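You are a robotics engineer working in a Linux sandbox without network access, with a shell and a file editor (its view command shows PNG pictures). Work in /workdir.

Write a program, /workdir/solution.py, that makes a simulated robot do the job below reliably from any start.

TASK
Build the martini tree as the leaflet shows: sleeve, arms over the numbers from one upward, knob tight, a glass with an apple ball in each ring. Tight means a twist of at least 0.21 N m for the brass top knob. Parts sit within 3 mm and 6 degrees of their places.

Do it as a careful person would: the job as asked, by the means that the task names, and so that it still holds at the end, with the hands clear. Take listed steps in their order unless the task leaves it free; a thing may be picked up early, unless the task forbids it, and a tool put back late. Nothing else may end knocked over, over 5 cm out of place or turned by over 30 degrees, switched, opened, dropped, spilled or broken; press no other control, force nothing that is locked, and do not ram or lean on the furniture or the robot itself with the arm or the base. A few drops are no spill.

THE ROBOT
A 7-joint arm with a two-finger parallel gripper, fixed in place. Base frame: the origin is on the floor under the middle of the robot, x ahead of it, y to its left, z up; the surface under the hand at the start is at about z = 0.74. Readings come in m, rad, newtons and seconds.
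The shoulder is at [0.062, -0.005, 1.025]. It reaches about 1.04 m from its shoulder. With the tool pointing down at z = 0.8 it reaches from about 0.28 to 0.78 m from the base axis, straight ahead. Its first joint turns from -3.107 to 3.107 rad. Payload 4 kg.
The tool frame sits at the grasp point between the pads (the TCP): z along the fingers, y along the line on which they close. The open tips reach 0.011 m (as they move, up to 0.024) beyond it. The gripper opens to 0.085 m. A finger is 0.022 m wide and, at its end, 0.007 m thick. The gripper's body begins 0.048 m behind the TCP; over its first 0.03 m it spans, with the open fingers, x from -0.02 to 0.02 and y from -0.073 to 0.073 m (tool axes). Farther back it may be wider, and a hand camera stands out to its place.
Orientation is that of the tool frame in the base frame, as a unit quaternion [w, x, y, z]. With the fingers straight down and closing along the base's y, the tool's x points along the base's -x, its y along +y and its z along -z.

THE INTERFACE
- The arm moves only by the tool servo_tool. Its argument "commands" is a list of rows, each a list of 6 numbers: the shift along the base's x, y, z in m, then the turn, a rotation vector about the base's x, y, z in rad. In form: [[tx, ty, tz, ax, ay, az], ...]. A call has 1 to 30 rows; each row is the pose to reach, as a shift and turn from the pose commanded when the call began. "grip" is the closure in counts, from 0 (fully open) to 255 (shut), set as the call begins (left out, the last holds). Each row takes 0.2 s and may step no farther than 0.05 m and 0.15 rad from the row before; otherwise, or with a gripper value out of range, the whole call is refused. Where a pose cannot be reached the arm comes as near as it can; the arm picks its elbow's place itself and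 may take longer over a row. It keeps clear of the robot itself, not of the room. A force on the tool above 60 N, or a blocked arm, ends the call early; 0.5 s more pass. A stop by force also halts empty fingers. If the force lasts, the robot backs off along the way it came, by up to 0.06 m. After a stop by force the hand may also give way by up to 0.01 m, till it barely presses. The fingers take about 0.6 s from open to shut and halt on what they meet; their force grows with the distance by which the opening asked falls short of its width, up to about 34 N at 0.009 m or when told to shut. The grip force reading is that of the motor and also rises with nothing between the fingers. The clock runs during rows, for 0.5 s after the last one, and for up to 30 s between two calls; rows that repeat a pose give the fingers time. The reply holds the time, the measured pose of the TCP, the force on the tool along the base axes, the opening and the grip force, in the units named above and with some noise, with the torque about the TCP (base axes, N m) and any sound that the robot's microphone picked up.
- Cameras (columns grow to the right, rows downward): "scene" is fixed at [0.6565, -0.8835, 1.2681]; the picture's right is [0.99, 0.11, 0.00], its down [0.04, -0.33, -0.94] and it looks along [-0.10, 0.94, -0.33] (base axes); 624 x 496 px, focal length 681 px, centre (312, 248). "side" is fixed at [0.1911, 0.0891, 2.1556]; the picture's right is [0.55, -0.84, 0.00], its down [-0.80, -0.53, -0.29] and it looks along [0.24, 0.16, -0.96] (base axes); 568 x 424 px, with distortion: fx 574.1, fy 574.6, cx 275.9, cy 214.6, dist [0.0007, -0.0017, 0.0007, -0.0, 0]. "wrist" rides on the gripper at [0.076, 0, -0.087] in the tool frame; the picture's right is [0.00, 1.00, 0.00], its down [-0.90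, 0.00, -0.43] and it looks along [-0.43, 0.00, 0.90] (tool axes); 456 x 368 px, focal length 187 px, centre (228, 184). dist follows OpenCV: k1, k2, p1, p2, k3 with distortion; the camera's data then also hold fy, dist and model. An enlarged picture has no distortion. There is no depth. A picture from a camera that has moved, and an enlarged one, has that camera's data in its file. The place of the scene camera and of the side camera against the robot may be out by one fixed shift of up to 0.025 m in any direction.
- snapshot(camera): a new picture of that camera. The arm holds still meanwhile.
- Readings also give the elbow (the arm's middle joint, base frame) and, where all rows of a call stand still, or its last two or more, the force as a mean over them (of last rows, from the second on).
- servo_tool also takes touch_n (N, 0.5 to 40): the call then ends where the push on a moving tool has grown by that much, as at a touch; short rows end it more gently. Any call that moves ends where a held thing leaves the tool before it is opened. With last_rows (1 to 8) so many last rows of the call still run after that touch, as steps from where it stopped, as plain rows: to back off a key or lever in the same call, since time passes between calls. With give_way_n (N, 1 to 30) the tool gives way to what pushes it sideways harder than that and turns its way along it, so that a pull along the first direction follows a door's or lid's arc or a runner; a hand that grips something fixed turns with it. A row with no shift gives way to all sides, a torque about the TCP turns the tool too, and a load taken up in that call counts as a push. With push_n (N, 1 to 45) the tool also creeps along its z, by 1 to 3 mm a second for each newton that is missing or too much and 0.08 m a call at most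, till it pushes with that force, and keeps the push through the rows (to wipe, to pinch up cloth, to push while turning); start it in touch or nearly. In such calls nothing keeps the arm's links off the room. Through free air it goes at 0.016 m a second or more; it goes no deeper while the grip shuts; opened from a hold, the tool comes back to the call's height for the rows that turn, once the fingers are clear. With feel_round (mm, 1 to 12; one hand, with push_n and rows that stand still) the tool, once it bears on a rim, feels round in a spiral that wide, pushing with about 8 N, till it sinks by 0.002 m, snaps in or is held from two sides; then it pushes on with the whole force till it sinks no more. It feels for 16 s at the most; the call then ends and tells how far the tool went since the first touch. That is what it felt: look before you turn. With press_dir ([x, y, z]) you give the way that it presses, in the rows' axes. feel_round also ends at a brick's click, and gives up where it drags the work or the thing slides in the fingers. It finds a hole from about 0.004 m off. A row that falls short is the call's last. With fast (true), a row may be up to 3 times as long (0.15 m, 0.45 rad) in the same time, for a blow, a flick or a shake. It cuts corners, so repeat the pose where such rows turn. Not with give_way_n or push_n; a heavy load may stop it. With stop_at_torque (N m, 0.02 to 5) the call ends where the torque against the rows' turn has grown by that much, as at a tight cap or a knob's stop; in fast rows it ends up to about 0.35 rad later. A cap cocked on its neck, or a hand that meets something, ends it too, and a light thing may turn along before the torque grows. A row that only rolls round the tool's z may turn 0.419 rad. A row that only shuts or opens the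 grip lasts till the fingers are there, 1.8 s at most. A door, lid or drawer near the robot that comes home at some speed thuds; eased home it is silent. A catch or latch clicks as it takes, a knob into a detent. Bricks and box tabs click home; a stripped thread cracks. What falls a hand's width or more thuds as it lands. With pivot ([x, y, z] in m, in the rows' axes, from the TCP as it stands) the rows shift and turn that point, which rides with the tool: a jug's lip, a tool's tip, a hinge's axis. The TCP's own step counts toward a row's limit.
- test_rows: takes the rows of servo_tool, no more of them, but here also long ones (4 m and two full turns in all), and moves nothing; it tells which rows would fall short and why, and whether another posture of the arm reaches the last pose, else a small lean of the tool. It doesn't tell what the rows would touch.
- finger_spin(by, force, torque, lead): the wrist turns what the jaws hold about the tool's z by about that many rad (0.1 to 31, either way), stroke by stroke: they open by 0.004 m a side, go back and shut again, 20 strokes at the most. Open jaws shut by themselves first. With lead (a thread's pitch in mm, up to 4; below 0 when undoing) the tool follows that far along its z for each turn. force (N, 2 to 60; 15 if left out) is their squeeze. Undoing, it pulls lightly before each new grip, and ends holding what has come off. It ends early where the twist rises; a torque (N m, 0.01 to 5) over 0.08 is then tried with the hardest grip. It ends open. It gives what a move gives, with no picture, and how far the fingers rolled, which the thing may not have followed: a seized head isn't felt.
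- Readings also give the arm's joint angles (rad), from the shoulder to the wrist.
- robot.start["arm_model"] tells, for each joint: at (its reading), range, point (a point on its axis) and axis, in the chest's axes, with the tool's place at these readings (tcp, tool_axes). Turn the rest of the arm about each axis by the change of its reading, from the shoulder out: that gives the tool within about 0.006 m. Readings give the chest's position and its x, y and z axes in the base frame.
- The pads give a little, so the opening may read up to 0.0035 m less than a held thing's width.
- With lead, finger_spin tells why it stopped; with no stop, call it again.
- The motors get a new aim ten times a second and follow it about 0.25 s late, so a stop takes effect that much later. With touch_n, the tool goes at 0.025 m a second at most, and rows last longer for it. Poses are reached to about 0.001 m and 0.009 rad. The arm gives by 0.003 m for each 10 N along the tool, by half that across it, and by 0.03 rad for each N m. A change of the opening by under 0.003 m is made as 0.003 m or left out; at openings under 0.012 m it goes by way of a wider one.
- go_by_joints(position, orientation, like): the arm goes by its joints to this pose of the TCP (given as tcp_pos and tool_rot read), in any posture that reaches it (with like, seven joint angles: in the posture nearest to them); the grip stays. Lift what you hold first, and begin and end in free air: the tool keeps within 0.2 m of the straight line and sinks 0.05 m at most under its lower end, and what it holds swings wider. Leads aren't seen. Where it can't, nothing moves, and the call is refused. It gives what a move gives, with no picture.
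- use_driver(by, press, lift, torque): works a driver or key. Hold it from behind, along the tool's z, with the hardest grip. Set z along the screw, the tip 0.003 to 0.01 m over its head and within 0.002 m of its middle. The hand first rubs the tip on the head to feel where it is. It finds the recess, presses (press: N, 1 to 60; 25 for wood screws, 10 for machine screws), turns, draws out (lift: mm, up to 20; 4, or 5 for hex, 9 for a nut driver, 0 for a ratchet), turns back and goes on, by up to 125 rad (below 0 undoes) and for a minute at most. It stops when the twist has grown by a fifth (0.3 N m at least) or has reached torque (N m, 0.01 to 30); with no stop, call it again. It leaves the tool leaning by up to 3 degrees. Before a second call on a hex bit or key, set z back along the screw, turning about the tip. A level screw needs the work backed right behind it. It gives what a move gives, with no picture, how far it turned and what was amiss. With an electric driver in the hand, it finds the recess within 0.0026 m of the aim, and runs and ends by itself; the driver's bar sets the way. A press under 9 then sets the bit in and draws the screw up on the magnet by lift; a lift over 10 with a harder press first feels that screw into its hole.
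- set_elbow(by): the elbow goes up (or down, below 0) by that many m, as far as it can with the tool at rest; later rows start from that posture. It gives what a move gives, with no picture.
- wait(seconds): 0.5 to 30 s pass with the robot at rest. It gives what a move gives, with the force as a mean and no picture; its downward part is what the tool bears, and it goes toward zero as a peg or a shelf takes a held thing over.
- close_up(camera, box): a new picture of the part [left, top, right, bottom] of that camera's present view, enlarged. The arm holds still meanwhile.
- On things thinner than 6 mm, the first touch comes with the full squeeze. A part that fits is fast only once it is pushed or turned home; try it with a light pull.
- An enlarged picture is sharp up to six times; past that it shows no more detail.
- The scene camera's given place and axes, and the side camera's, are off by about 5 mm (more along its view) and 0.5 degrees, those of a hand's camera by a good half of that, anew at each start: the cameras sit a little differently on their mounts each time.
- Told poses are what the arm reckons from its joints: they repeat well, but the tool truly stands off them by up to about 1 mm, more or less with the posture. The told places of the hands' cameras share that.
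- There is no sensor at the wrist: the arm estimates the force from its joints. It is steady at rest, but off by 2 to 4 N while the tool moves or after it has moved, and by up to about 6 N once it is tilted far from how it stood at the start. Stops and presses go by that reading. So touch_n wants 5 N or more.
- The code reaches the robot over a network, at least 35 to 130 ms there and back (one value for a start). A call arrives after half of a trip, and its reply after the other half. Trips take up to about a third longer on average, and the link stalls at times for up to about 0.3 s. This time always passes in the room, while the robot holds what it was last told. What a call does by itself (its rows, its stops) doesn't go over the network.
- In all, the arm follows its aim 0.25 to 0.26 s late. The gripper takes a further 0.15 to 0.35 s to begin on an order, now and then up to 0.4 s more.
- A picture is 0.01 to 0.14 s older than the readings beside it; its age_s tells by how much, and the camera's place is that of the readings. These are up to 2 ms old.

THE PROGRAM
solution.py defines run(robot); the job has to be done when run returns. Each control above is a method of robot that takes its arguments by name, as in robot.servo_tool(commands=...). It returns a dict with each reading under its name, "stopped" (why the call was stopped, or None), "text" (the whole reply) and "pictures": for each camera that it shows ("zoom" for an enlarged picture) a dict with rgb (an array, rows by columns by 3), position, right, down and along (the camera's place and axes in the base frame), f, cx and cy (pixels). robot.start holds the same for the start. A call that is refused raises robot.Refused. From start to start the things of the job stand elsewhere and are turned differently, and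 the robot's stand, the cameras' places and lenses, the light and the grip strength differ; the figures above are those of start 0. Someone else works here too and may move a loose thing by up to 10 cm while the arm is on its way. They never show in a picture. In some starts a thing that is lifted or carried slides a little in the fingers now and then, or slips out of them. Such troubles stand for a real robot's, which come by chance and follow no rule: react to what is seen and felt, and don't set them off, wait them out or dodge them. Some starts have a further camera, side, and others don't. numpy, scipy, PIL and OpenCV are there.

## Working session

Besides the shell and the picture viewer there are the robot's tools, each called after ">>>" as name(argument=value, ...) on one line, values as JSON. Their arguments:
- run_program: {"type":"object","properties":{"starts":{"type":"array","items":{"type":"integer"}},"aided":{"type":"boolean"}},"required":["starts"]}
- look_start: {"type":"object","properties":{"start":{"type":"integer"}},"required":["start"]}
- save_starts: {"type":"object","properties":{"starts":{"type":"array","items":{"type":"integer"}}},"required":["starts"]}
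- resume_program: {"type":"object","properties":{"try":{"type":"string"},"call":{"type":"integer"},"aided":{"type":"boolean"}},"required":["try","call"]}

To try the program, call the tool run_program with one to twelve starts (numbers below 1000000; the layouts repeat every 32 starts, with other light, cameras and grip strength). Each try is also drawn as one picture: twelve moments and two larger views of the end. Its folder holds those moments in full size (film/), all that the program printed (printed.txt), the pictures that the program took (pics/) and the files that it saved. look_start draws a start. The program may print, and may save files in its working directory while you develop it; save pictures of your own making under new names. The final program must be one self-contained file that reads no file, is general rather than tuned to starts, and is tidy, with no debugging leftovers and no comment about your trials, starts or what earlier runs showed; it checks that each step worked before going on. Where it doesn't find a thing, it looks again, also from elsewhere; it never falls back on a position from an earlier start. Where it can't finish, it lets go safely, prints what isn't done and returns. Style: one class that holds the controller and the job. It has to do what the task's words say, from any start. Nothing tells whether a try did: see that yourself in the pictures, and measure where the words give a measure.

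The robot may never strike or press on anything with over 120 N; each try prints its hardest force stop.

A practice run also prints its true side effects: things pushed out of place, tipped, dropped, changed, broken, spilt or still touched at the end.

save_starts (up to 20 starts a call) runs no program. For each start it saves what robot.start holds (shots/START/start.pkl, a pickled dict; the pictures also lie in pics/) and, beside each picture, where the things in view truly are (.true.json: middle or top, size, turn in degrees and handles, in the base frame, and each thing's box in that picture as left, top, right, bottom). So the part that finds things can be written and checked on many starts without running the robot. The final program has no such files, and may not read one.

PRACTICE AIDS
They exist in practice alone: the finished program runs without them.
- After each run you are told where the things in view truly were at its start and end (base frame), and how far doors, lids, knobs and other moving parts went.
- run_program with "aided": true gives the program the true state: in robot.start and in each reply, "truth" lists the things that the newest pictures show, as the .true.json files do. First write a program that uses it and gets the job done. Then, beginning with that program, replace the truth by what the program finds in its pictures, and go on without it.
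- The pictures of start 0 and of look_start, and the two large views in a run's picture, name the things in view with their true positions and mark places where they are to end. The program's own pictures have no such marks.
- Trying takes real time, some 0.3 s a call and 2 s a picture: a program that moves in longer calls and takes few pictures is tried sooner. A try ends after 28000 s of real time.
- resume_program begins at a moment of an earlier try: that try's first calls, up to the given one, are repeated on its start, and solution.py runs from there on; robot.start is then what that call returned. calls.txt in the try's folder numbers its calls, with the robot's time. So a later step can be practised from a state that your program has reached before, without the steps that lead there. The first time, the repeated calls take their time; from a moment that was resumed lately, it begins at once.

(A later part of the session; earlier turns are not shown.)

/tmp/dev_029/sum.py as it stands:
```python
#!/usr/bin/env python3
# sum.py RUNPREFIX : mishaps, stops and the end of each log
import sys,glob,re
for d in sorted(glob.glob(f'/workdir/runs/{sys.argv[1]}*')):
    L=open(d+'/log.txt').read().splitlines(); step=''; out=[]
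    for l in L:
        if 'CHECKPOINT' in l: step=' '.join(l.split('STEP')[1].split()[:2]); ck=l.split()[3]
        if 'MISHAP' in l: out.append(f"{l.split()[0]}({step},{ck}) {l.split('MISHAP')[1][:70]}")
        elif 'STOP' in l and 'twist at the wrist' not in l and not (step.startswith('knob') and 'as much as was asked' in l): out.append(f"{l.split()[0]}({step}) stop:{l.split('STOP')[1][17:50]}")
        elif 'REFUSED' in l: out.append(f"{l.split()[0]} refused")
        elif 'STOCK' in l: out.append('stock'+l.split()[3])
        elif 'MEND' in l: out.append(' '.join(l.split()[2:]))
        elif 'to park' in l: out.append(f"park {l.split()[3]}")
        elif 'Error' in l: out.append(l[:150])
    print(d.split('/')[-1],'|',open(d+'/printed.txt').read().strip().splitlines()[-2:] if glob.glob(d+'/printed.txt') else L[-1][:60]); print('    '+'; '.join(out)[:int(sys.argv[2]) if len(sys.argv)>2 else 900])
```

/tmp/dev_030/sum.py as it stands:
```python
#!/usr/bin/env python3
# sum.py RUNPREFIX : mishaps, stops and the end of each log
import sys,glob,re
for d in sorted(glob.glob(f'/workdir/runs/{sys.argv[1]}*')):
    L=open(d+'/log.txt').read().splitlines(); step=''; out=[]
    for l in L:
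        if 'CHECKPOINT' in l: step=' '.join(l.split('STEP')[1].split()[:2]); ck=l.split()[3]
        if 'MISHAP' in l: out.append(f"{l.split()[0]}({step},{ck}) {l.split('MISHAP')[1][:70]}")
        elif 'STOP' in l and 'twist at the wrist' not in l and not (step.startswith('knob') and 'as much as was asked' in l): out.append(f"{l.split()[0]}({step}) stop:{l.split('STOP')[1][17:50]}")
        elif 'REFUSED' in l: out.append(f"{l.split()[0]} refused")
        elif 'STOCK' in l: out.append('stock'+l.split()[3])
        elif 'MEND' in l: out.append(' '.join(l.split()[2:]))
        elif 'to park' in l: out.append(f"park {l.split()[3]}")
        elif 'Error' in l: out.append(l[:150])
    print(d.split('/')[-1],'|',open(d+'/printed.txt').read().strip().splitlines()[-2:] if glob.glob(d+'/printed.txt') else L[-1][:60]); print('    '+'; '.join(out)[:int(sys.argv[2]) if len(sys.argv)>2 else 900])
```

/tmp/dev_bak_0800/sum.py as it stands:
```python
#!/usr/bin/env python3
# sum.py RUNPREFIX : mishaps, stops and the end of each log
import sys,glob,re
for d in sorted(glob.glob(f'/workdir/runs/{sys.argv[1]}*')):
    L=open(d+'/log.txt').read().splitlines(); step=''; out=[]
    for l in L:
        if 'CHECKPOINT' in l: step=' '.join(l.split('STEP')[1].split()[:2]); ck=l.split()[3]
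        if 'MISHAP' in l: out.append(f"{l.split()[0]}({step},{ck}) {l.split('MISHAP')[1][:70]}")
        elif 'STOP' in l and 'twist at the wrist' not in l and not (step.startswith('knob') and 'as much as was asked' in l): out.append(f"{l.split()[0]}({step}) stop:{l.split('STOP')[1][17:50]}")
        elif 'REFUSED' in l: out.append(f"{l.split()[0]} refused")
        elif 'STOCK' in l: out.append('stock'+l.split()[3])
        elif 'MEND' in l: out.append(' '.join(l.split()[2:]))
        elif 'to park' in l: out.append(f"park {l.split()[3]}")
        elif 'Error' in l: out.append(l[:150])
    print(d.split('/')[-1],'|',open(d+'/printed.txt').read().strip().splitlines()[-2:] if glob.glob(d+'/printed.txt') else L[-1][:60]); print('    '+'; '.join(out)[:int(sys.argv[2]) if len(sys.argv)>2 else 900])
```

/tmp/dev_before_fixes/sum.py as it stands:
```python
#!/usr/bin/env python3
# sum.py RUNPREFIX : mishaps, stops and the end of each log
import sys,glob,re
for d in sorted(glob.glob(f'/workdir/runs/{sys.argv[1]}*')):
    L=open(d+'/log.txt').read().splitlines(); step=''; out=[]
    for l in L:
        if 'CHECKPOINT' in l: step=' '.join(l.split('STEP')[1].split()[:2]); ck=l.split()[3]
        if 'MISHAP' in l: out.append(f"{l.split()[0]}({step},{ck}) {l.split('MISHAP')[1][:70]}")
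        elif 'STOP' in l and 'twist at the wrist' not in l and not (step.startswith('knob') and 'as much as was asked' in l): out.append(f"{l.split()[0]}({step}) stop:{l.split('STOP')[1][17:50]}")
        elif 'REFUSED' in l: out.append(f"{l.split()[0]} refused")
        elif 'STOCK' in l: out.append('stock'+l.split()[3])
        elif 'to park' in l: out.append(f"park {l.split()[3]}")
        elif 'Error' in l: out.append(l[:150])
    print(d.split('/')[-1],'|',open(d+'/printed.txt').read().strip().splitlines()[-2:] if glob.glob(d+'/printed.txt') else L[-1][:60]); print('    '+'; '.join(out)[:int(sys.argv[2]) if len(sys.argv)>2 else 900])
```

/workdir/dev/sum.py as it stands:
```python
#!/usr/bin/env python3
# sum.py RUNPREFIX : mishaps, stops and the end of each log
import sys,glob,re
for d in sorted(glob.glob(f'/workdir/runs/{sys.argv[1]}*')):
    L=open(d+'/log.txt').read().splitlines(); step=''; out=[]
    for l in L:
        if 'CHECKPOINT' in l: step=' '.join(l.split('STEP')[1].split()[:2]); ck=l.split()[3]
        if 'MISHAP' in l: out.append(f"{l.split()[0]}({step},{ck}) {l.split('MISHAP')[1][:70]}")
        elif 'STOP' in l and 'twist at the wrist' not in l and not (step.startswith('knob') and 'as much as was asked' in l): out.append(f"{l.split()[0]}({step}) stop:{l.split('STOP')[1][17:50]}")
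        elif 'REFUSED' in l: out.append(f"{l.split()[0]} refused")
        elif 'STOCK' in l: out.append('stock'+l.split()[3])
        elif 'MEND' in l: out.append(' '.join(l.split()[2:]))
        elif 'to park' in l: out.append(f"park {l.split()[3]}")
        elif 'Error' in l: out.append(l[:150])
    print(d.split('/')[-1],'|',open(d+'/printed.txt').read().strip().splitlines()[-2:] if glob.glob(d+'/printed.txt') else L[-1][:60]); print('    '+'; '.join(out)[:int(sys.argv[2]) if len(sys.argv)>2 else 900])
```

>>> run_program(starts=[48,51,62,65,66,69,70,72,73,74])

```text
start 48: the program ran to its end; ended at 1741 s after 1016 calls; force stops 0; side effects: none; picture: runs/044_start48/film.png
truly, at the start (base frame, m): martini tree base middle [0.488, -0.044, 0.858], turned -132.0 degrees; long brass sleeve middle [0.592, 0.097, 0.783], turned 149.0 degrees; brass tree arm middle [0.305, 0.156, 0.762], turned 90.0 degrees; tasting glass middle [0.577, -0.336, 0.79], turned -7.0 degrees; apple ball middle [0.308, -0.249, 0.751], turned 64.0 degrees; brass tree arm middle [0.393, 0.213, 0.762], turned 90.0 degrees; tasting glass middle [0.499, -0.291, 0.79], turned -91.0 degrees; apple ball middle [0.395, -0.419, 0.759], turned 148.0 degrees; brass tree arm middle [0.455, 0.213, 0.762], turned 90.0 degrees; tasting glass middle [0.414, -0.289, 0.79], turned -91.0 degrees; apple ball middle [0.429, -0.345, 0.759], turned 136.0 degrees; brass tree arm middle [0.517, 0.213, 0.762], turned 90.0 degrees; tasting glass middle [0.679, -0.419, 0.782], turned -158.0 degrees; apple ball middle [0.3, -0.409, 0.751], turned -14.0 degrees; brass tree arm middle [0.65, 0.226, 0.759], turned 1.0 degrees; tasting glass middle [0.497, -0.381, 0.79], turned -91.0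 degrees
truly, at the end (base frame, m): martini tree base middle [0.488, -0.044, 0.858], turned -132.0 degrees; long brass sleeve middle [0.488, -0.044, 0.789], turned 139.0 degrees; brass tree arm middle [0.453, -0.013, 0.838], turned 139.0 degrees; tasting glass middle [0.573, -0.052, 0.884], turned -21.0 degrees; apple ball middle [0.506, -0.127, 0.88], turned 82.0 degrees; brass tree arm middle [0.507, -0.001, 0.95], turned 66.0 degrees; tasting glass middle [0.506, -0.127, 0.857], turned -77.0 degrees; apple ball middle [0.573, -0.052, 0.907], turned 167.0 degrees; brass tree arm middle [0.535, -0.049, 0.922], turned -6.0 degrees; tasting glass middle [0.415, -0.087, 0.828], turned 135.0 degrees; apple ball middle [0.425, 0.012, 0.823], turned -123.0 degrees; brass tree arm middle [0.447, -0.068, 0.866], turned -150.0 degrees; tasting glass middle [0.522, 0.034, 0.912], turned -39.0 degrees; apple ball middle [0.522, 0.034, 0.935], turned 11.0 degrees; brass tree arm middle [0.498, -0.09, 0.894], turned -78.0 degrees; tasting glass middle [0.425, 0.012, 0.8], turned -26.0 degrees
Trying again: stopped in row 3: the force on the tool changed by as much as was asked.
Trying again: stopped in row 3: the force on the tool changed by as much as was asked.
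Trying again: stopped in row 3: the force on the tool changed by as much as was asked.
Trying again: stopped in row 3: the force on the tool changed by as much as was asked.
The martini tree is built.
real 1708 cpu 259 calls 1014

start 51: the program ran to its end; ended at 1236 s after 701 calls; force stops 0; side effects: none; picture: runs/044_start51/film.png
truly, at the start (base frame, m): martini tree base middle [0.466, 0.419, 0.858], turned -137.0 degrees; long brass sleeve middle [0.316, 0.543, 0.783], turned 53.0 degrees; brass tree arm middle [0.128, 0.568, 0.762], turned 121.0 degrees; tasting glass middle [0.726, 0.33, 0.79], turned -147.0 degrees; apple ball middle [0.599, 0.072, 0.759], turned 42.0 degrees; brass tree arm middle [0.181, 0.601, 0.762], turned 121.0 degrees; tasting glass middle [0.619, 0.279, 0.79], turned -45.0 degrees; apple ball middle [0.621, 0.191, 0.759], turned 154.0 degrees; brass tree arm middle [0.234, 0.633, 0.762], turned 121.0 degrees; tasting glass middle [0.559, 0.219, 0.79], turned -45.0 degrees; apple ball middle [0.663, 0.146, 0.759], turned -88.0 degrees; brass tree arm middle [0.287, 0.665, 0.762], turned 121.0 degrees; tasting glass middle [0.779, 0.181, 0.763], turned -119.0 degrees; apple ball middle [0.57, 0.116, 0.759], turned 39.0 degrees; brass tree arm middle [0.339, 0.698, 0.762], turned 121.0 degrees; tasting glass middle [0.682, 0.216, 0.79], turned -45.0 degrees
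truly, at the end (base frame, m): martini tree base middle [0.466, 0.419, 0.858], turned -137.0 degrees; long brass sleeve middle [0.466, 0.419, 0.789], turned -83.0 degrees; brass tree arm middle [0.489, 0.46, 0.95], turned 61.0 degrees; tasting glass middle [0.549, 0.403, 0.885], turned -74.0 degrees; apple ball middle [0.477, 0.335, 0.88], turned 82.0 degrees; brass tree arm middle [0.472, 0.372, 0.894], turned -83.0 degrees; tasting glass middle [0.39, 0.383, 0.829], turned -26.0 degrees; apple ball middle [0.389, 0.383, 0.852], turned -138.0 degrees; brass tree arm middle [0.434, 0.453, 0.838], turned 133.0 degrees; tasting glass middle [0.408, 0.48, 0.8], turned -62.0 degrees; apple ball middle [0.408, 0.48, 0.823], turned 99.0 degrees; brass tree arm middle [0.512, 0.41, 0.922], turned -11.0 degrees; tasting glass middle [0.507, 0.493, 0.912], turned 46.0 degrees; apple ball middle [0.549, 0.403, 0.908], turned 55.0 degrees; brass tree arm middle [0.423, 0.398, 0.866], turned -155.0 degrees; tasting glass middle [0.477, 0.334, 0.857], turned 41.0 degrees
The martini tree is built.
real 1353 cpu 161 calls 697

start 62: the program ran to its end; ended at 1413 s after 853 calls; force stops 0; side effects: none; picture: runs/044_start62/film.png
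truly, at the start (base frame, m): martini tree base middle [0.546, -0.182, 0.858], turned -88.0 degrees; long brass sleeve middle [0.589, -0.057, 0.783], turned 36.0 degrees; brass tree arm middle [0.289, 0.038, 0.76], turned 89.0 degrees; tasting glass middle [0.671, -0.592, 0.782], turned -85.0 degrees; apple ball middle [0.312, -0.428, 0.759], turned -92.0 degrees; brass tree arm middle [0.393, 0.063, 0.762], turned 90.0 degrees; tasting glass middle [0.47, -0.443, 0.79], turned -92.0 degrees; apple ball middle [0.311, -0.483, 0.759], turned -92.0 degrees; brass tree arm middle [0.455, 0.063, 0.762], turned 90.0 degrees; tasting glass middle [0.593, -0.352, 0.763], turned -12.0 degrees; apple ball middle [0.353, -0.542, 0.759], turned -176.0 degrees; brass tree arm middle [0.517, 0.063, 0.762], turned 90.0 degrees; tasting glass middle [0.559, -0.603, 0.782], turned 80.0 degrees; apple ball middle [0.296, -0.557, 0.759], turned 30.0 degrees; brass tree arm middle [0.596, 0.056, 0.762], turned -100.0 degrees; tasting glass middle [0.467, -0.533, 0.79], turned -92.0 degrees
truly, at the end (base frame, m): martini tree base middle [0.546, -0.182, 0.858], turned -88.0 degrees; long brass sleeve middle [0.546, -0.182, 0.789], turned 37.0 degrees; brass tree arm middle [0.585, -0.209, 0.894], turned -34.0 degrees; tasting glass middle [0.518, -0.102, 0.912], turned -145.0 degrees; apple ball middle [0.616, -0.229, 0.88], turned -52.0 degrees; brass tree arm middle [0.53, -0.137, 0.95], turned 110.0 degrees; tasting glass middle [0.461, -0.184, 0.8], turned 17.0 degrees; apple ball middle [0.461, -0.184, 0.823], turned 152.0 degrees; brass tree arm middle [0.584, -0.153, 0.922], turned 37.0 degrees; tasting glass middle [0.613, -0.13, 0.884], turned 142.0 degrees; apple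 ball middle [0.522, -0.263, 0.851], turned -152.0 degrees; brass tree arm middle [0.533, -0.227, 0.866], turned -106.0 degrees; tasting glass middle [0.616, -0.229, 0.857], turned 172.0 degrees; apple ball middle [0.613, -0.13, 0.907], turned 81.0 degrees; brass tree arm middle [0.499, -0.183, 0.838], turned -178.0 degrees; tasting glass middle [0.522, -0.263, 0.828], turned -32.0 degrees
Trying again: the knob is not where it was.
Trying again: found no glass that can be gripped.
The martini tree is built.
real 1522 cpu 217 calls 852

start 65: the program ran to its end; ended at 1247 s after 697 calls; force stops 0; side effects: none; picture: runs/044_start65/film.png
truly, at the start (base frame, m): martini tree base middle [0.476, -0.147, 0.858], turned 37.0 degrees; long brass sleeve middle [0.43, 0.059, 0.783], turned 36.0 degrees; brass tree arm middle [0.331, 0.174, 0.762], turned 82.0 degrees; tasting glass middle [0.565, -0.335, 0.79], turned -85.0 degrees; apple ball middle [0.297, -0.286, 0.751], turned -137.0 degrees; brass tree arm middle [0.392, 0.165, 0.762], turned 82.0 degrees; tasting glass middle [0.48, -0.341, 0.79], turned -85.0 degrees; apple ball middle [0.34, -0.476, 0.759], turned 135.0 degrees; brass tree arm middle [0.453, 0.156, 0.762], turned 82.0 degrees; tasting glass middle [0.395, -0.348, 0.79], turned -85.0 degrees; apple ball middle [0.478, -0.509, 0.751], turned 66.0 degrees; brass tree arm middle [0.515, 0.147, 0.762], turned 82.0 degrees; tasting glass middle [0.67, -0.431, 0.782], turned 17.0 degrees; apple ball middle [0.31, -0.418, 0.759], turned 102.0 degrees; brass tree arm middle [0.642, 0.171, 0.759], turned 127.0 degrees; tasting glass middle [0.487, -0.431, 0.79], turned -85.0 degrees
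truly, at the end (base frame, m): martini tree base middle [0.476, -0.147, 0.858], turned 37.0 degrees; long brass sleeve middle [0.477, -0.147, 0.789], turned 163.0 degrees; brass tree arm middle [0.505, -0.185, 0.838], turned -53.0 degrees; tasting glass middle [0.395, -0.123, 0.885], turned -108.0 degrees; apple ball middle [0.528, -0.215, 0.824], turned -112.0 degrees; brass tree arm middle [0.431, -0.133, 0.922], turned 163.0 degrees; tasting glass middle [0.556, -0.119, 0.829], turned -33.0 degrees; apple ball middle [0.475, -0.062, 0.879], turned -172.0 degrees; brass tree arm middle [0.475, -0.1, 0.894], turned 91.0 degrees; tasting glass middle [0.475, -0.062, 0.856], turned -44.0 degrees; apple ball middle [0.556, -0.119, 0.852], turned 117.0 degrees; brass tree arm middle [0.521, -0.131, 0.866], turned 19.0 degrees; tasting glass middle [0.428, -0.217, 0.912], turned 160.0 degrees; apple ball middle [0.428, -0.217, 0.935], turned 124.0 degrees; brass tree arm middle [0.45, -0.186, 0.95], turned -125.0 degrees; tasting glass middle [0.528, -0.215, 0.801], turned 147.0 degrees
The martini tree is built.
real 1379 cpu 161 calls 696

start 66: the program ran to its end; ended at 1282 s after 725 calls; force stops 0; side effects: none; picture: runs/044_start66/film.png
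truly, at the start (base frame, m): martini tree base middle [0.487, 0.268, 0.858], turned 48.0 degrees; long brass sleeve middle [0.465, 0.462, 0.783], turned 161.0 degrees; brass tree arm middle [0.105, 0.399, 0.762], turned 155.0 degrees; tasting glass middle [0.838, 0.214, 0.782], turned 42.0 degrees; apple ball middle [0.641, -0.009, 0.759], turned 167.0 degrees; brass tree arm middle [0.234, 0.393, 0.762], turned 135.0 degrees; tasting glass middle [0.649, 0.089, 0.79], turned -45.0 degrees; apple ball middle [0.545, -0.029, 0.759], turned 45.0 degrees; brass tree arm middle [0.277, 0.437, 0.762], turned 135.0 degrees; tasting glass middle [0.589, 0.029, 0.79], turned -45.0 degrees; apple ball middle [0.659, -0.089, 0.759], turned 119.0 degrees; brass tree arm middle [0.321, 0.481, 0.762], turned 135.0 degrees; tasting glass middle [0.891, 0.048, 0.763], turned 60.0 degrees; apple ball middle [0.592, -0.043, 0.759], turned 122.0 degrees; brass tree arm middle [0.399, 0.624, 0.754], turned 118.0 degrees; tasting glass middle [0.635, 0.201, 0.763], turned 49.0 degrees
truly, at the end (base frame, m): martini tree base middle [0.487, 0.268, 0.858], turned 48.0 degrees; long brass sleeve middle [0.487, 0.268, 0.789], turned 174.0 degrees; brass tree arm middle [0.522, 0.236, 0.838], turned -42.0 degrees; tasting glass middle [0.402, 0.277, 0.885], turned -30.0 degrees; apple ball middle [0.56, 0.31, 0.851], turned -154.0 degrees; brass tree arm middle [0.467, 0.225, 0.95], turned -114.0 degrees; tasting glass middle [0.549, 0.211, 0.801], turned 172.0 degrees; apple ball middle [0.452, 0.19, 0.936], turned 78.0 degrees; brass tree arm middle [0.439, 0.273, 0.922], turned 174.0 degrees; tasting glass middle [0.56, 0.31, 0.828], turned -15.0 degrees; apple ball middle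 [0.402, 0.277, 0.908], turned 159.0 degrees; brass tree arm middle [0.477, 0.314, 0.894], turned 102.0 degrees; tasting glass middle [0.452, 0.19, 0.913], turned -112.0 degrees; apple ball middle [0.549, 0.211, 0.824], turned 135.0 degrees; brass tree arm middle [0.528, 0.292, 0.866], turned 30.0 degrees; tasting glass middle [0.469, 0.351, 0.857], turned 155.0 degrees
The martini tree is built.
real 1414 cpu 164 calls 721

start 69: the program ran to its end; ended at 1458 s after 847 calls; force stops 0; side effects: none; picture: runs/044_start69/film.png
truly, at the start (base frame, m): martini tree base middle [0.37, 0.397, 0.858], turned 172.0 degrees; long brass sleeve middle [0.172, 0.467, 0.783], turned -69.0 degrees; brass tree arm middle [0.038, 0.507, 0.762], turned 123.0 degrees; tasting glass middle [0.582, 0.292, 0.79], turned -48.0 degrees; apple ball middle [0.519, 0.135, 0.759], turned 96.0 degrees; brass tree arm middle [0.09, 0.541, 0.762], turned 123.0 degrees; tasting glass middle [0.519, 0.234, 0.79], turned -48.0 degrees; apple ball middle [0.458, 0.085, 0.759], turned -49.0 degrees; brass tree arm middle [0.142, 0.575, 0.762], turned 123.0 degrees; tasting glass middle [0.456, 0.177, 0.79], turned -48.0 degrees; apple ball middle [0.495, 0.061, 0.759], turned -20.0 degrees; brass tree arm middle [0.194, 0.609, 0.762], turned 123.0 degrees; tasting glass middle [0.756, 0.284, 0.782], turned 144.0 degrees; apple ball middle [0.44, 0.002, 0.751], turned 30.0 degrees; brass tree arm middle [0.245, 0.643, 0.762], turned 123.0 degrees; tasting glass middle [0.58, 0.168, 0.79], turned -48.0 degrees
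truly, at the end (base frame, m): martini tree base middle [0.37, 0.397, 0.858], turned 172.0 degrees; long brass sleeve middle [0.37, 0.397, 0.789], turned -135.0 degrees; brass tree arm middle [0.392, 0.355, 0.922], turned -62.0 degrees; tasting glass middle [0.409, 0.322, 0.885], turned 121.0 degrees; apple ball middle [0.382, 0.481, 0.823], turned 145.0 degrees; brass tree arm middle [0.416, 0.405, 0.95], turned 9.0 degrees; tasting glass middle [0.382, 0.481, 0.8], turned -113.0 degrees; apple ball middle [0.453, 0.412, 0.936], turned -25.0 degrees; brass tree arm middle [0.327, 0.418, 0.866], turned 153.0 degrees; tasting glass middle [0.311, 0.336, 0.856], turned 31.0 degrees; apple ball middle [0.311, 0.336, 0.879], turned 44.0 degrees; brass tree arm middle [0.337, 0.363, 0.894], turned -134.0 degrees; tasting glass middle [0.454, 0.412, 0.913], turned -162.0 degrees; apple ball middle [0.294, 0.435, 0.852], turned 101.0 degrees; brass tree arm middle [0.377, 0.444, 0.838], turned 82.0 degrees; tasting glass middle [0.294, 0.435, 0.829], turned -28.0 degrees
Trying again: the sleeve does not go in.
Trying again: the sleeve does not go in.
Trying again: the sleeve does not go in.
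Trying again: the glass has slid in the fingers.
The martini tree is built.
real 1582 cpu 200 calls 844

start 70: the program ran to its end; ended at 1222 s after 701 calls; force stops 0; side effects: none; picture: runs/044_start70/film.png
truly, at the start (base frame, m): martini tree base middle [0.429, 0.356, 0.858], turned 47.0 degrees; long brass sleeve middle [0.292, 0.435, 0.783], turned -126.0 degrees; brass tree arm middle [0.111, 0.378, 0.761], turned 119.0 degrees; tasting glass middle [0.646, 0.235, 0.79], turned -48.0 degrees; apple ball middle [0.446, 0.098, 0.759], turned -131.0 degrees; brass tree arm middle [0.173, 0.453, 0.762], turned 137.0 degrees; tasting glass middle [0.583, 0.178, 0.79], turned -48.0 degrees; apple ball middle [0.489, 0.07, 0.759], turned -5.0 degrees; brass tree arm middle [0.216, 0.499, 0.762], turned 137.0 degrees; tasting glass middle [0.52, 0.121, 0.79], turned -48.0 degrees; apple ball middle [0.513, 0.029, 0.759], turned 108.0 degrees; brass tree arm middle [0.258, 0.544, 0.762], turned 137.0 degrees; tasting glass middle [0.807, 0.208, 0.763], turned -60.0 degrees; apple ball middle [0.565, -0.001, 0.759], turned 49.0 degrees; brass tree arm middle [0.314, 0.625, 0.761], turned 167.0 degrees; tasting glass middle [0.644, 0.111, 0.79], turned -48.0 degrees
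truly, at the end (base frame, m): martini tree base middle [0.429, 0.356, 0.858], turned 47.0 degrees; long brass sleeve middle [0.429, 0.356, 0.789], turned 28.0 degrees; brass tree arm middle [0.47, 0.379, 0.866], turned 29.0 degrees; tasting glass middle [0.344, 0.367, 0.885], turned -70.0 degrees; apple ball middle [0.393, 0.28, 0.936], turned -104.0 degrees; brass tree arm middle [0.382, 0.362, 0.922], turned 172.0 degrees; tasting glass middle [0.414, 0.439, 0.857], turned -171.0 degrees; apple ball middle [0.344, 0.367, 0.908], turned 28.0 degrees; brass tree arm middle [0.42, 0.403, 0.894], turned 100.0 degrees; tasting glass middle [0.49, 0.298, 0.801], turned 6.0 degrees; apple ball middle [0.413, 0.439, 0.88], turned 108.0 degrees; brass tree arm middle [0.463, 0.324, 0.838], turned -43.0 degrees; tasting glass middle [0.393, 0.28, 0.913], turned -5.0 degrees; apple ball middle [0.49, 0.298, 0.824], turned 118.0 degrees; brass tree arm middle [0.409, 0.313, 0.95], turned -115.0 degrees; tasting glass middle [0.503, 0.397, 0.829], turned -8.0 degrees
The martini tree is built.
real 1388 cpu 169 calls 699

start 72: the program ran to its end; ended at 1532 s after 897 calls; force stops 0; side effects: none; picture: runs/044_start72/film.png
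truly, at the start (base frame, m): martini tree base middle [0.493, 0.303, 0.858], turned 12.0 degrees; long brass sleeve middle [0.384, 0.464, 0.783], turned -47.0 degrees; brass tree arm middle [0.179, 0.414, 0.762], turned 133.0 degrees; tasting glass middle [0.844, 0.277, 0.782], turned 2.0 degrees; apple ball middle [0.509, 0.068, 0.759], turned -47.0 degrees; brass tree arm middle [0.224, 0.456, 0.762], turned 133.0 degrees; tasting glass middle [0.663, 0.226, 0.79], turned 179.0 degrees; apple ball middle [0.564, 0.022, 0.759], turned -46.0 degrees; brass tree arm middle [0.27, 0.498, 0.762], turned 133.0 degrees; tasting glass middle [0.586, 0.105, 0.79], turned -46.0 degrees; apple ball middle [0.602, -0.017, 0.759], turned -46.0 degrees; brass tree arm middle [0.315, 0.54, 0.762], turned 133.0 degrees; tasting glass middle [0.771, 0.158, 0.79], turned -46.0 degrees; apple ball middle [0.627, 0.017, 0.759], turned -154.0 degrees; brass tree arm middle [0.448, 0.708, 0.754], turned 33.0 degrees; tasting glass middle [0.709, 0.099, 0.79], turned -46.0 degrees
truly, at the end (base frame, m): martini tree base middle [0.493, 0.303, 0.858], turned 12.0 degrees; long brass sleeve middle [0.493, 0.302, 0.789], turned -78.0 degrees; brass tree arm middle [0.512, 0.346, 0.894], turned 66.0 degrees; tasting glass middle [0.419, 0.261, 0.913], turned 58.0 degrees; apple ball middle [0.419, 0.261, 0.936], turned -21.0 degrees; brass tree arm middle [0.458, 0.335, 0.922], turned 137.0 degrees; tasting glass middle [0.431, 0.36, 0.884], turned -148.0 degrees; apple ball middle [0.51, 0.22, 0.824], turned -97.0 degrees; brass tree arm middle [0.452, 0.279, 0.95], turned -151.0 degrees; tasting glass middle [0.528, 0.38, 0.856], turned 141.0 degrees; apple ball middle [0.577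, 0.293, 0.851], turned 45.0 degrees; brass tree arm middle [0.502, 0.256, 0.838], turned -78.0 degrees; tasting glass middle [0.51, 0.22, 0.801], turned 99.0 degrees; apple ball middle [0.528, 0.38, 0.879], turned -118.0 degrees; brass tree arm middle [0.54, 0.297, 0.866], turned -6.0 degrees; tasting glass middle [0.577, 0.293, 0.828], turned -51.0 degrees
Trying again: found no free route.
Trying again: found no free route.
Trying again: found no free route.
Trying again: found no free route.
Trying again: found no free route.
Trying again: found no free route.
Trying again: found no place for the arm.
The martini tree is built.
real 1571 cpu 215 calls 896

start 73: the program ran to its end; ended at 1452 s after 823 calls; force stops 0; side effects: none; picture: runs/044_start73/film.png
truly, at the start (base frame, m): martini tree base middle [0.429, 0.441, 0.858], turned 156.0 degrees; long brass sleeve middle [0.307, 0.531, 0.783], turned -33.0 degrees; brass tree arm middle [0.119, 0.49, 0.762], turned 135.0 degrees; tasting glass middle [0.692, 0.29, 0.79], turned -14.0 degrees; apple ball middle [0.482, 0.143, 0.759], turned -43.0 degrees; brass tree arm middle [0.163, 0.534, 0.762], turned 135.0 degrees; tasting glass middle [0.597, 0.252, 0.79], turned -43.0 degrees; apple ball middle [0.589, 0.131, 0.759], turned -131.0 degrees; brass tree arm middle [0.207, 0.578, 0.762], turned 135.0 degrees; tasting glass middle [0.539, 0.189, 0.79], turned -43.0 degrees; apple ball middle [0.549, 0.004, 0.751], turned -96.0 degrees; brass tree arm middle [0.251, 0.622, 0.762], turned 135.0 degrees; tasting glass middle [0.783, 0.168, 0.763], turned 41.0 degrees; apple ball middle [0.618, 0.159, 0.759], turned -162.0 degrees; brass tree arm middle [0.354, 0.697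, 0.759], turned 59.0 degrees; tasting glass middle [0.695, 0.095, 0.763], turned 23.0 degrees
truly, at the end (base frame, m): martini tree base middle [0.429, 0.441, 0.858], turned 156.0 degrees; long brass sleeve middle [0.429, 0.441, 0.789], turned 66.0 degrees; brass tree arm middle [0.439, 0.395, 0.922], turned -78.0 degrees; tasting glass middle [0.355, 0.397, 0.857], turned -35.0 degrees; apple ball middle [0.356, 0.398, 0.88], turned -9.0 degrees; brass tree arm middle [0.394, 0.473, 0.866], turned 138.0 degrees; tasting glass middle [0.464, 0.519, 0.8], turned 21.0 degrees; apple ball middle [0.513, 0.433, 0.936], turned -127.0 degrees; brass tree arm middle [0.476, 0.437, 0.95], turned -6.0 degrees; tasting glass middle [0.366, 0.497, 0.829], turned -96.0 degrees; apple ball middle [0.366, 0.497, 0.852], turned -41.0 degrees; brass tree arm middle [0.388, 0.417, 0.894], turned -150.0 degrees; tasting glass middle [0.513, 0.433, 0.913], turned 174.0 degrees; apple ball middle [0.448, 0.358, 0.908], turned -129.0 degrees; brass tree arm middle [0.448, 0.485, 0.838], turned 66.0 degrees; tasting glass middle [0.448, 0.358, 0.885], turned 130.0 degrees
Trying again: the knob is not where it was.
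The martini tree is built.
real 1550 cpu 208 calls 822

start 74: the program ran to its end; ended at 1291 s after 721 calls; force stops 0; side effects: none; picture: runs/044_start74/film.png
truly, at the start (base frame, m): martini tree base middle [0.533, 0.361, 0.858], turned 33.0 degrees; long brass sleeve middle [0.372, 0.513, 0.783], turned 73.0 degrees; brass tree arm middle [0.132, 0.463, 0.762], turned 131.0 degrees; tasting glass middle [0.705, 0.235, 0.79], turned -54.0 degrees; apple ball middle [0.642, -0.007, 0.751], turned 84.0 degrees; brass tree arm middle [0.179, 0.503, 0.762], turned 131.0 degrees; tasting glass middle [0.636, 0.185, 0.79], turned -54.0 degrees; apple ball middle [0.516, 0.048, 0.759], turned 48.0 degrees; brass tree arm middle [0.226, 0.543, 0.762], turned 131.0 degrees; tasting glass middle [0.567, 0.135, 0.79], turned -54.0 degrees; apple ball middle [0.625, 0.1, 0.759], turned -36.0 degrees; brass tree arm middle [0.273, 0.584, 0.762], turned 131.0 degrees; tasting glass middle [0.793, 0.279, 0.782], turned -22.0 degrees; apple ball middle [0.651, 0.065, 0.759], turned 97.0 degrees; brass tree arm middle [0.32, 0.624, 0.762], turned 131.0 degrees; tasting glass middle [0.689, 0.113, 0.79], turned -54.0 degrees
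truly, at the end (base frame, m): martini tree base middle [0.533, 0.361, 0.858], turned 32.0 degrees; long brass sleeve middle [0.533, 0.361, 0.789], turned -58.0 degrees; brass tree arm middle [0.579, 0.373, 0.866], turned 14.0 degrees; tasting glass middle [0.538, 0.446, 0.857], turned -156.0 degrees; apple ball middle [0.615, 0.382, 0.852], turned 128.0 degrees; brass tree arm middle [0.503, 0.325, 0.95], turned -130.0 degrees; tasting glass middle [0.454, 0.392, 0.885], turned -22.0 degrees; apple ball middle [0.578, 0.29, 0.824], turned 54.0 degrees; brass tree arm middle [0.489, 0.378, 0.922], turned 159.0 degrees; tasting glass middle [0.578, 0.29, 0.801], turned 157.0 degrees; apple ball middle [0.454, 0.392, 0.908], turned 5.0 degrees; brass tree arm middle [0.536, 0.409, 0.894], turned 86.0 degrees; tasting glass middle [0.479, 0.296, 0.912], turned 95.0 degrees; apple ball middle [0.479, 0.296, 0.935], turned 130.0 degrees; brass tree arm middle [0.558, 0.321, 0.838], turned -58.0 degrees; tasting glass middle [0.615, 0.382, 0.829], turned -21.0 degrees
The martini tree is built.
real 1436 cpu 194 calls 719
```

```bash
cd /workdir; ls; ls dev; python dev/sum.py 044 | head -120
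```

```text
dev
pics
runs
shots
solution.py
start0
__pycache__
base.pkl
cal.pkl
collect.py
d.npy
data.py
dbg.py
e1.py
e2.py
ed.py
ends.py
explib.py
fake.py
final_1.py
g1.py
g2.py
g3.py
g4.py
geo.py
gref0.pkl
gref1.pkl
gt0.pkl
gt1.pkl
gtest0.pkl
gtest1.pkl
hist.py
lg
lib.py
make.py
mont.py
montage.py
p1_head.py
p2_see.py
p3_grip.py
p4_move.py
p5_look.py
p6_plan.py
p7_job.py
par.pkl
replay.py
room.pkl
see.py
sol_043.py
stock0.pkl
stock12.pkl
stock14.pkl
stock17.pkl
stock20.pkl
stock24.pkl
stock25.pkl
stock27.pkl
stock3.pkl
stock5.pkl
stock9.pkl
sum.py
t.png
t2.png
t_a.py
t_apex.py
t_b.py
t_base.py
t_board.py
t_cal.py
t_cal2.py
t_col.py
t_dbg.py
t_drop.py
t_fin.py
t_fin2.py
t_fin3.py
t_g.py
t_g2.py
t_g3.py
t_hand.py
t_k25.py
t_knob.py
t_l.py
t_map.py
t_mem.py
t_plan.py
t_pole.py
t_r.py
t_re.py
t_reach.py
t_route.py
t_s.py
t_scan.py
t_stock.py
t_stock2.py
t_surv.py
t_tab.py
t_wall.py
tree.py
truth.py
truths.py
x1.py
x2.py
x_ref.py
x_tq.py
044_start48 | ['The martini tree is built.', 'real 1708 cpu 259 calls 1014']
    stock17; 186 refused; 599(ball 3) stop:: the force on the tool changed b; 599(ball 3,ck587)  stopped in row 3: the force on the tool changed by as much as was ask; stock2; 720(ball 4) stop:: the force on the tool changed b; 720(ball 4,ck708)  stopped in row 3: the force on the tool changed by as much as was ask; stock1; 808(ball 4) stop:: the force on the tool changed b; 808(ball 4,ck797)  stopped in row 3: the force on the tool changed by as much as was ask; stock1; 900(ball 4) stop:: the force on the tool changed b; 900(ball 4,ck885)  stopped in row 3: the force on the tool changed by as much as was ask; stock1
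044_start51 | ['The martini tree is built.', 'real 1353 cpu 161 calls 697']
    stock17; park glass; 523 refused; 524 refused; 526 refused
044_start62 | ['The martini tree is built.', 'real 1522 cpu 217 calls 852']
    stock17; 319(knob 0,ck308)  the knob is not where it was; stock11; park glass; 589(glass 4,ck589)  found no glass that can be gripped; stock6
044_start65 | ['The martini tree is built.', 'real 1379 cpu 161 calls 696']
    stock17; park knob
044_start66 | ['The martini tree is built.', 'real 1414 cpu 164 calls 721']
    stock17; park glass; 183 refused; park glass; 519 refused; 521 refused
044_start69 | ['The martini tree is built.', 'real 1582 cpu 200 calls 844']
    stock17; 161(sleeve 0) stop:: the force on the tool changed b; 164(sleeve 0) stop:: the force on the tool changed b; 167(sleeve 0) stop:: the force on the tool changed b; 170(sleeve 0) stop:: the force on the tool changed b; 173(sleeve 0) stop:: the force on the tool changed b; 176(sleeve 0) stop:: the force on the tool changed b; 179(sleeve 0) stop:: the force on the tool changed b; 182(sleeve 0) stop:: the force on the tool changed b; 182(sleeve 0,ck149)  the sleeve does not go in; 195(sleeve 0) stop:: the force on the tool changed b; 198(sleeve 0) stop:: the force on the tool changed b; 201(sleeve 0) stop:: the force on the tool changed b; 204(sleeve 0) stop:: the force on the tool changed b; 207(sleeve 0) stop:: the force on the tool changed b; 210(sleeve 0) stop:: the force on the tool changed b; 213(sleeve 0) stop:: the force on the tool changed b; 216(sleeve 0) stop:: the force on
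044_start70 | ['The martini tree is built.', 'real 1388 cpu 169 calls 699']
    stock17; 157 refused; park glass
044_start72 | ['The martini tree is built.', 'real 1571 cpu 215 calls 896']
    stock17; 203(arm 1,ck203)  found no free route; 204(arm 1,ck204)  found no free route; 205(arm 1,ck205)  found no free route; 206(arm 1,ck206)  found no free route; 207(arm 1,ck207)  found no free route; 208(arm 1,ck208)  found no free route; 213(arm 1) stop:: the force on the tool changed b; 215(arm 1,ck209)  found no place for the arm; stock15
044_start73 | ['The martini tree is built.', 'real 1550 cpu 208 calls 822']
    stock17; 351(knob 0,ck338)  the knob is not where it was; stock11; park glass; 664(glass 4) stop:: the force on the tool changed b
044_start74 | ['The martini tree is built.', 'real 1436 cpu 194 calls 719']
    stock17; 320 refused; park knob
```

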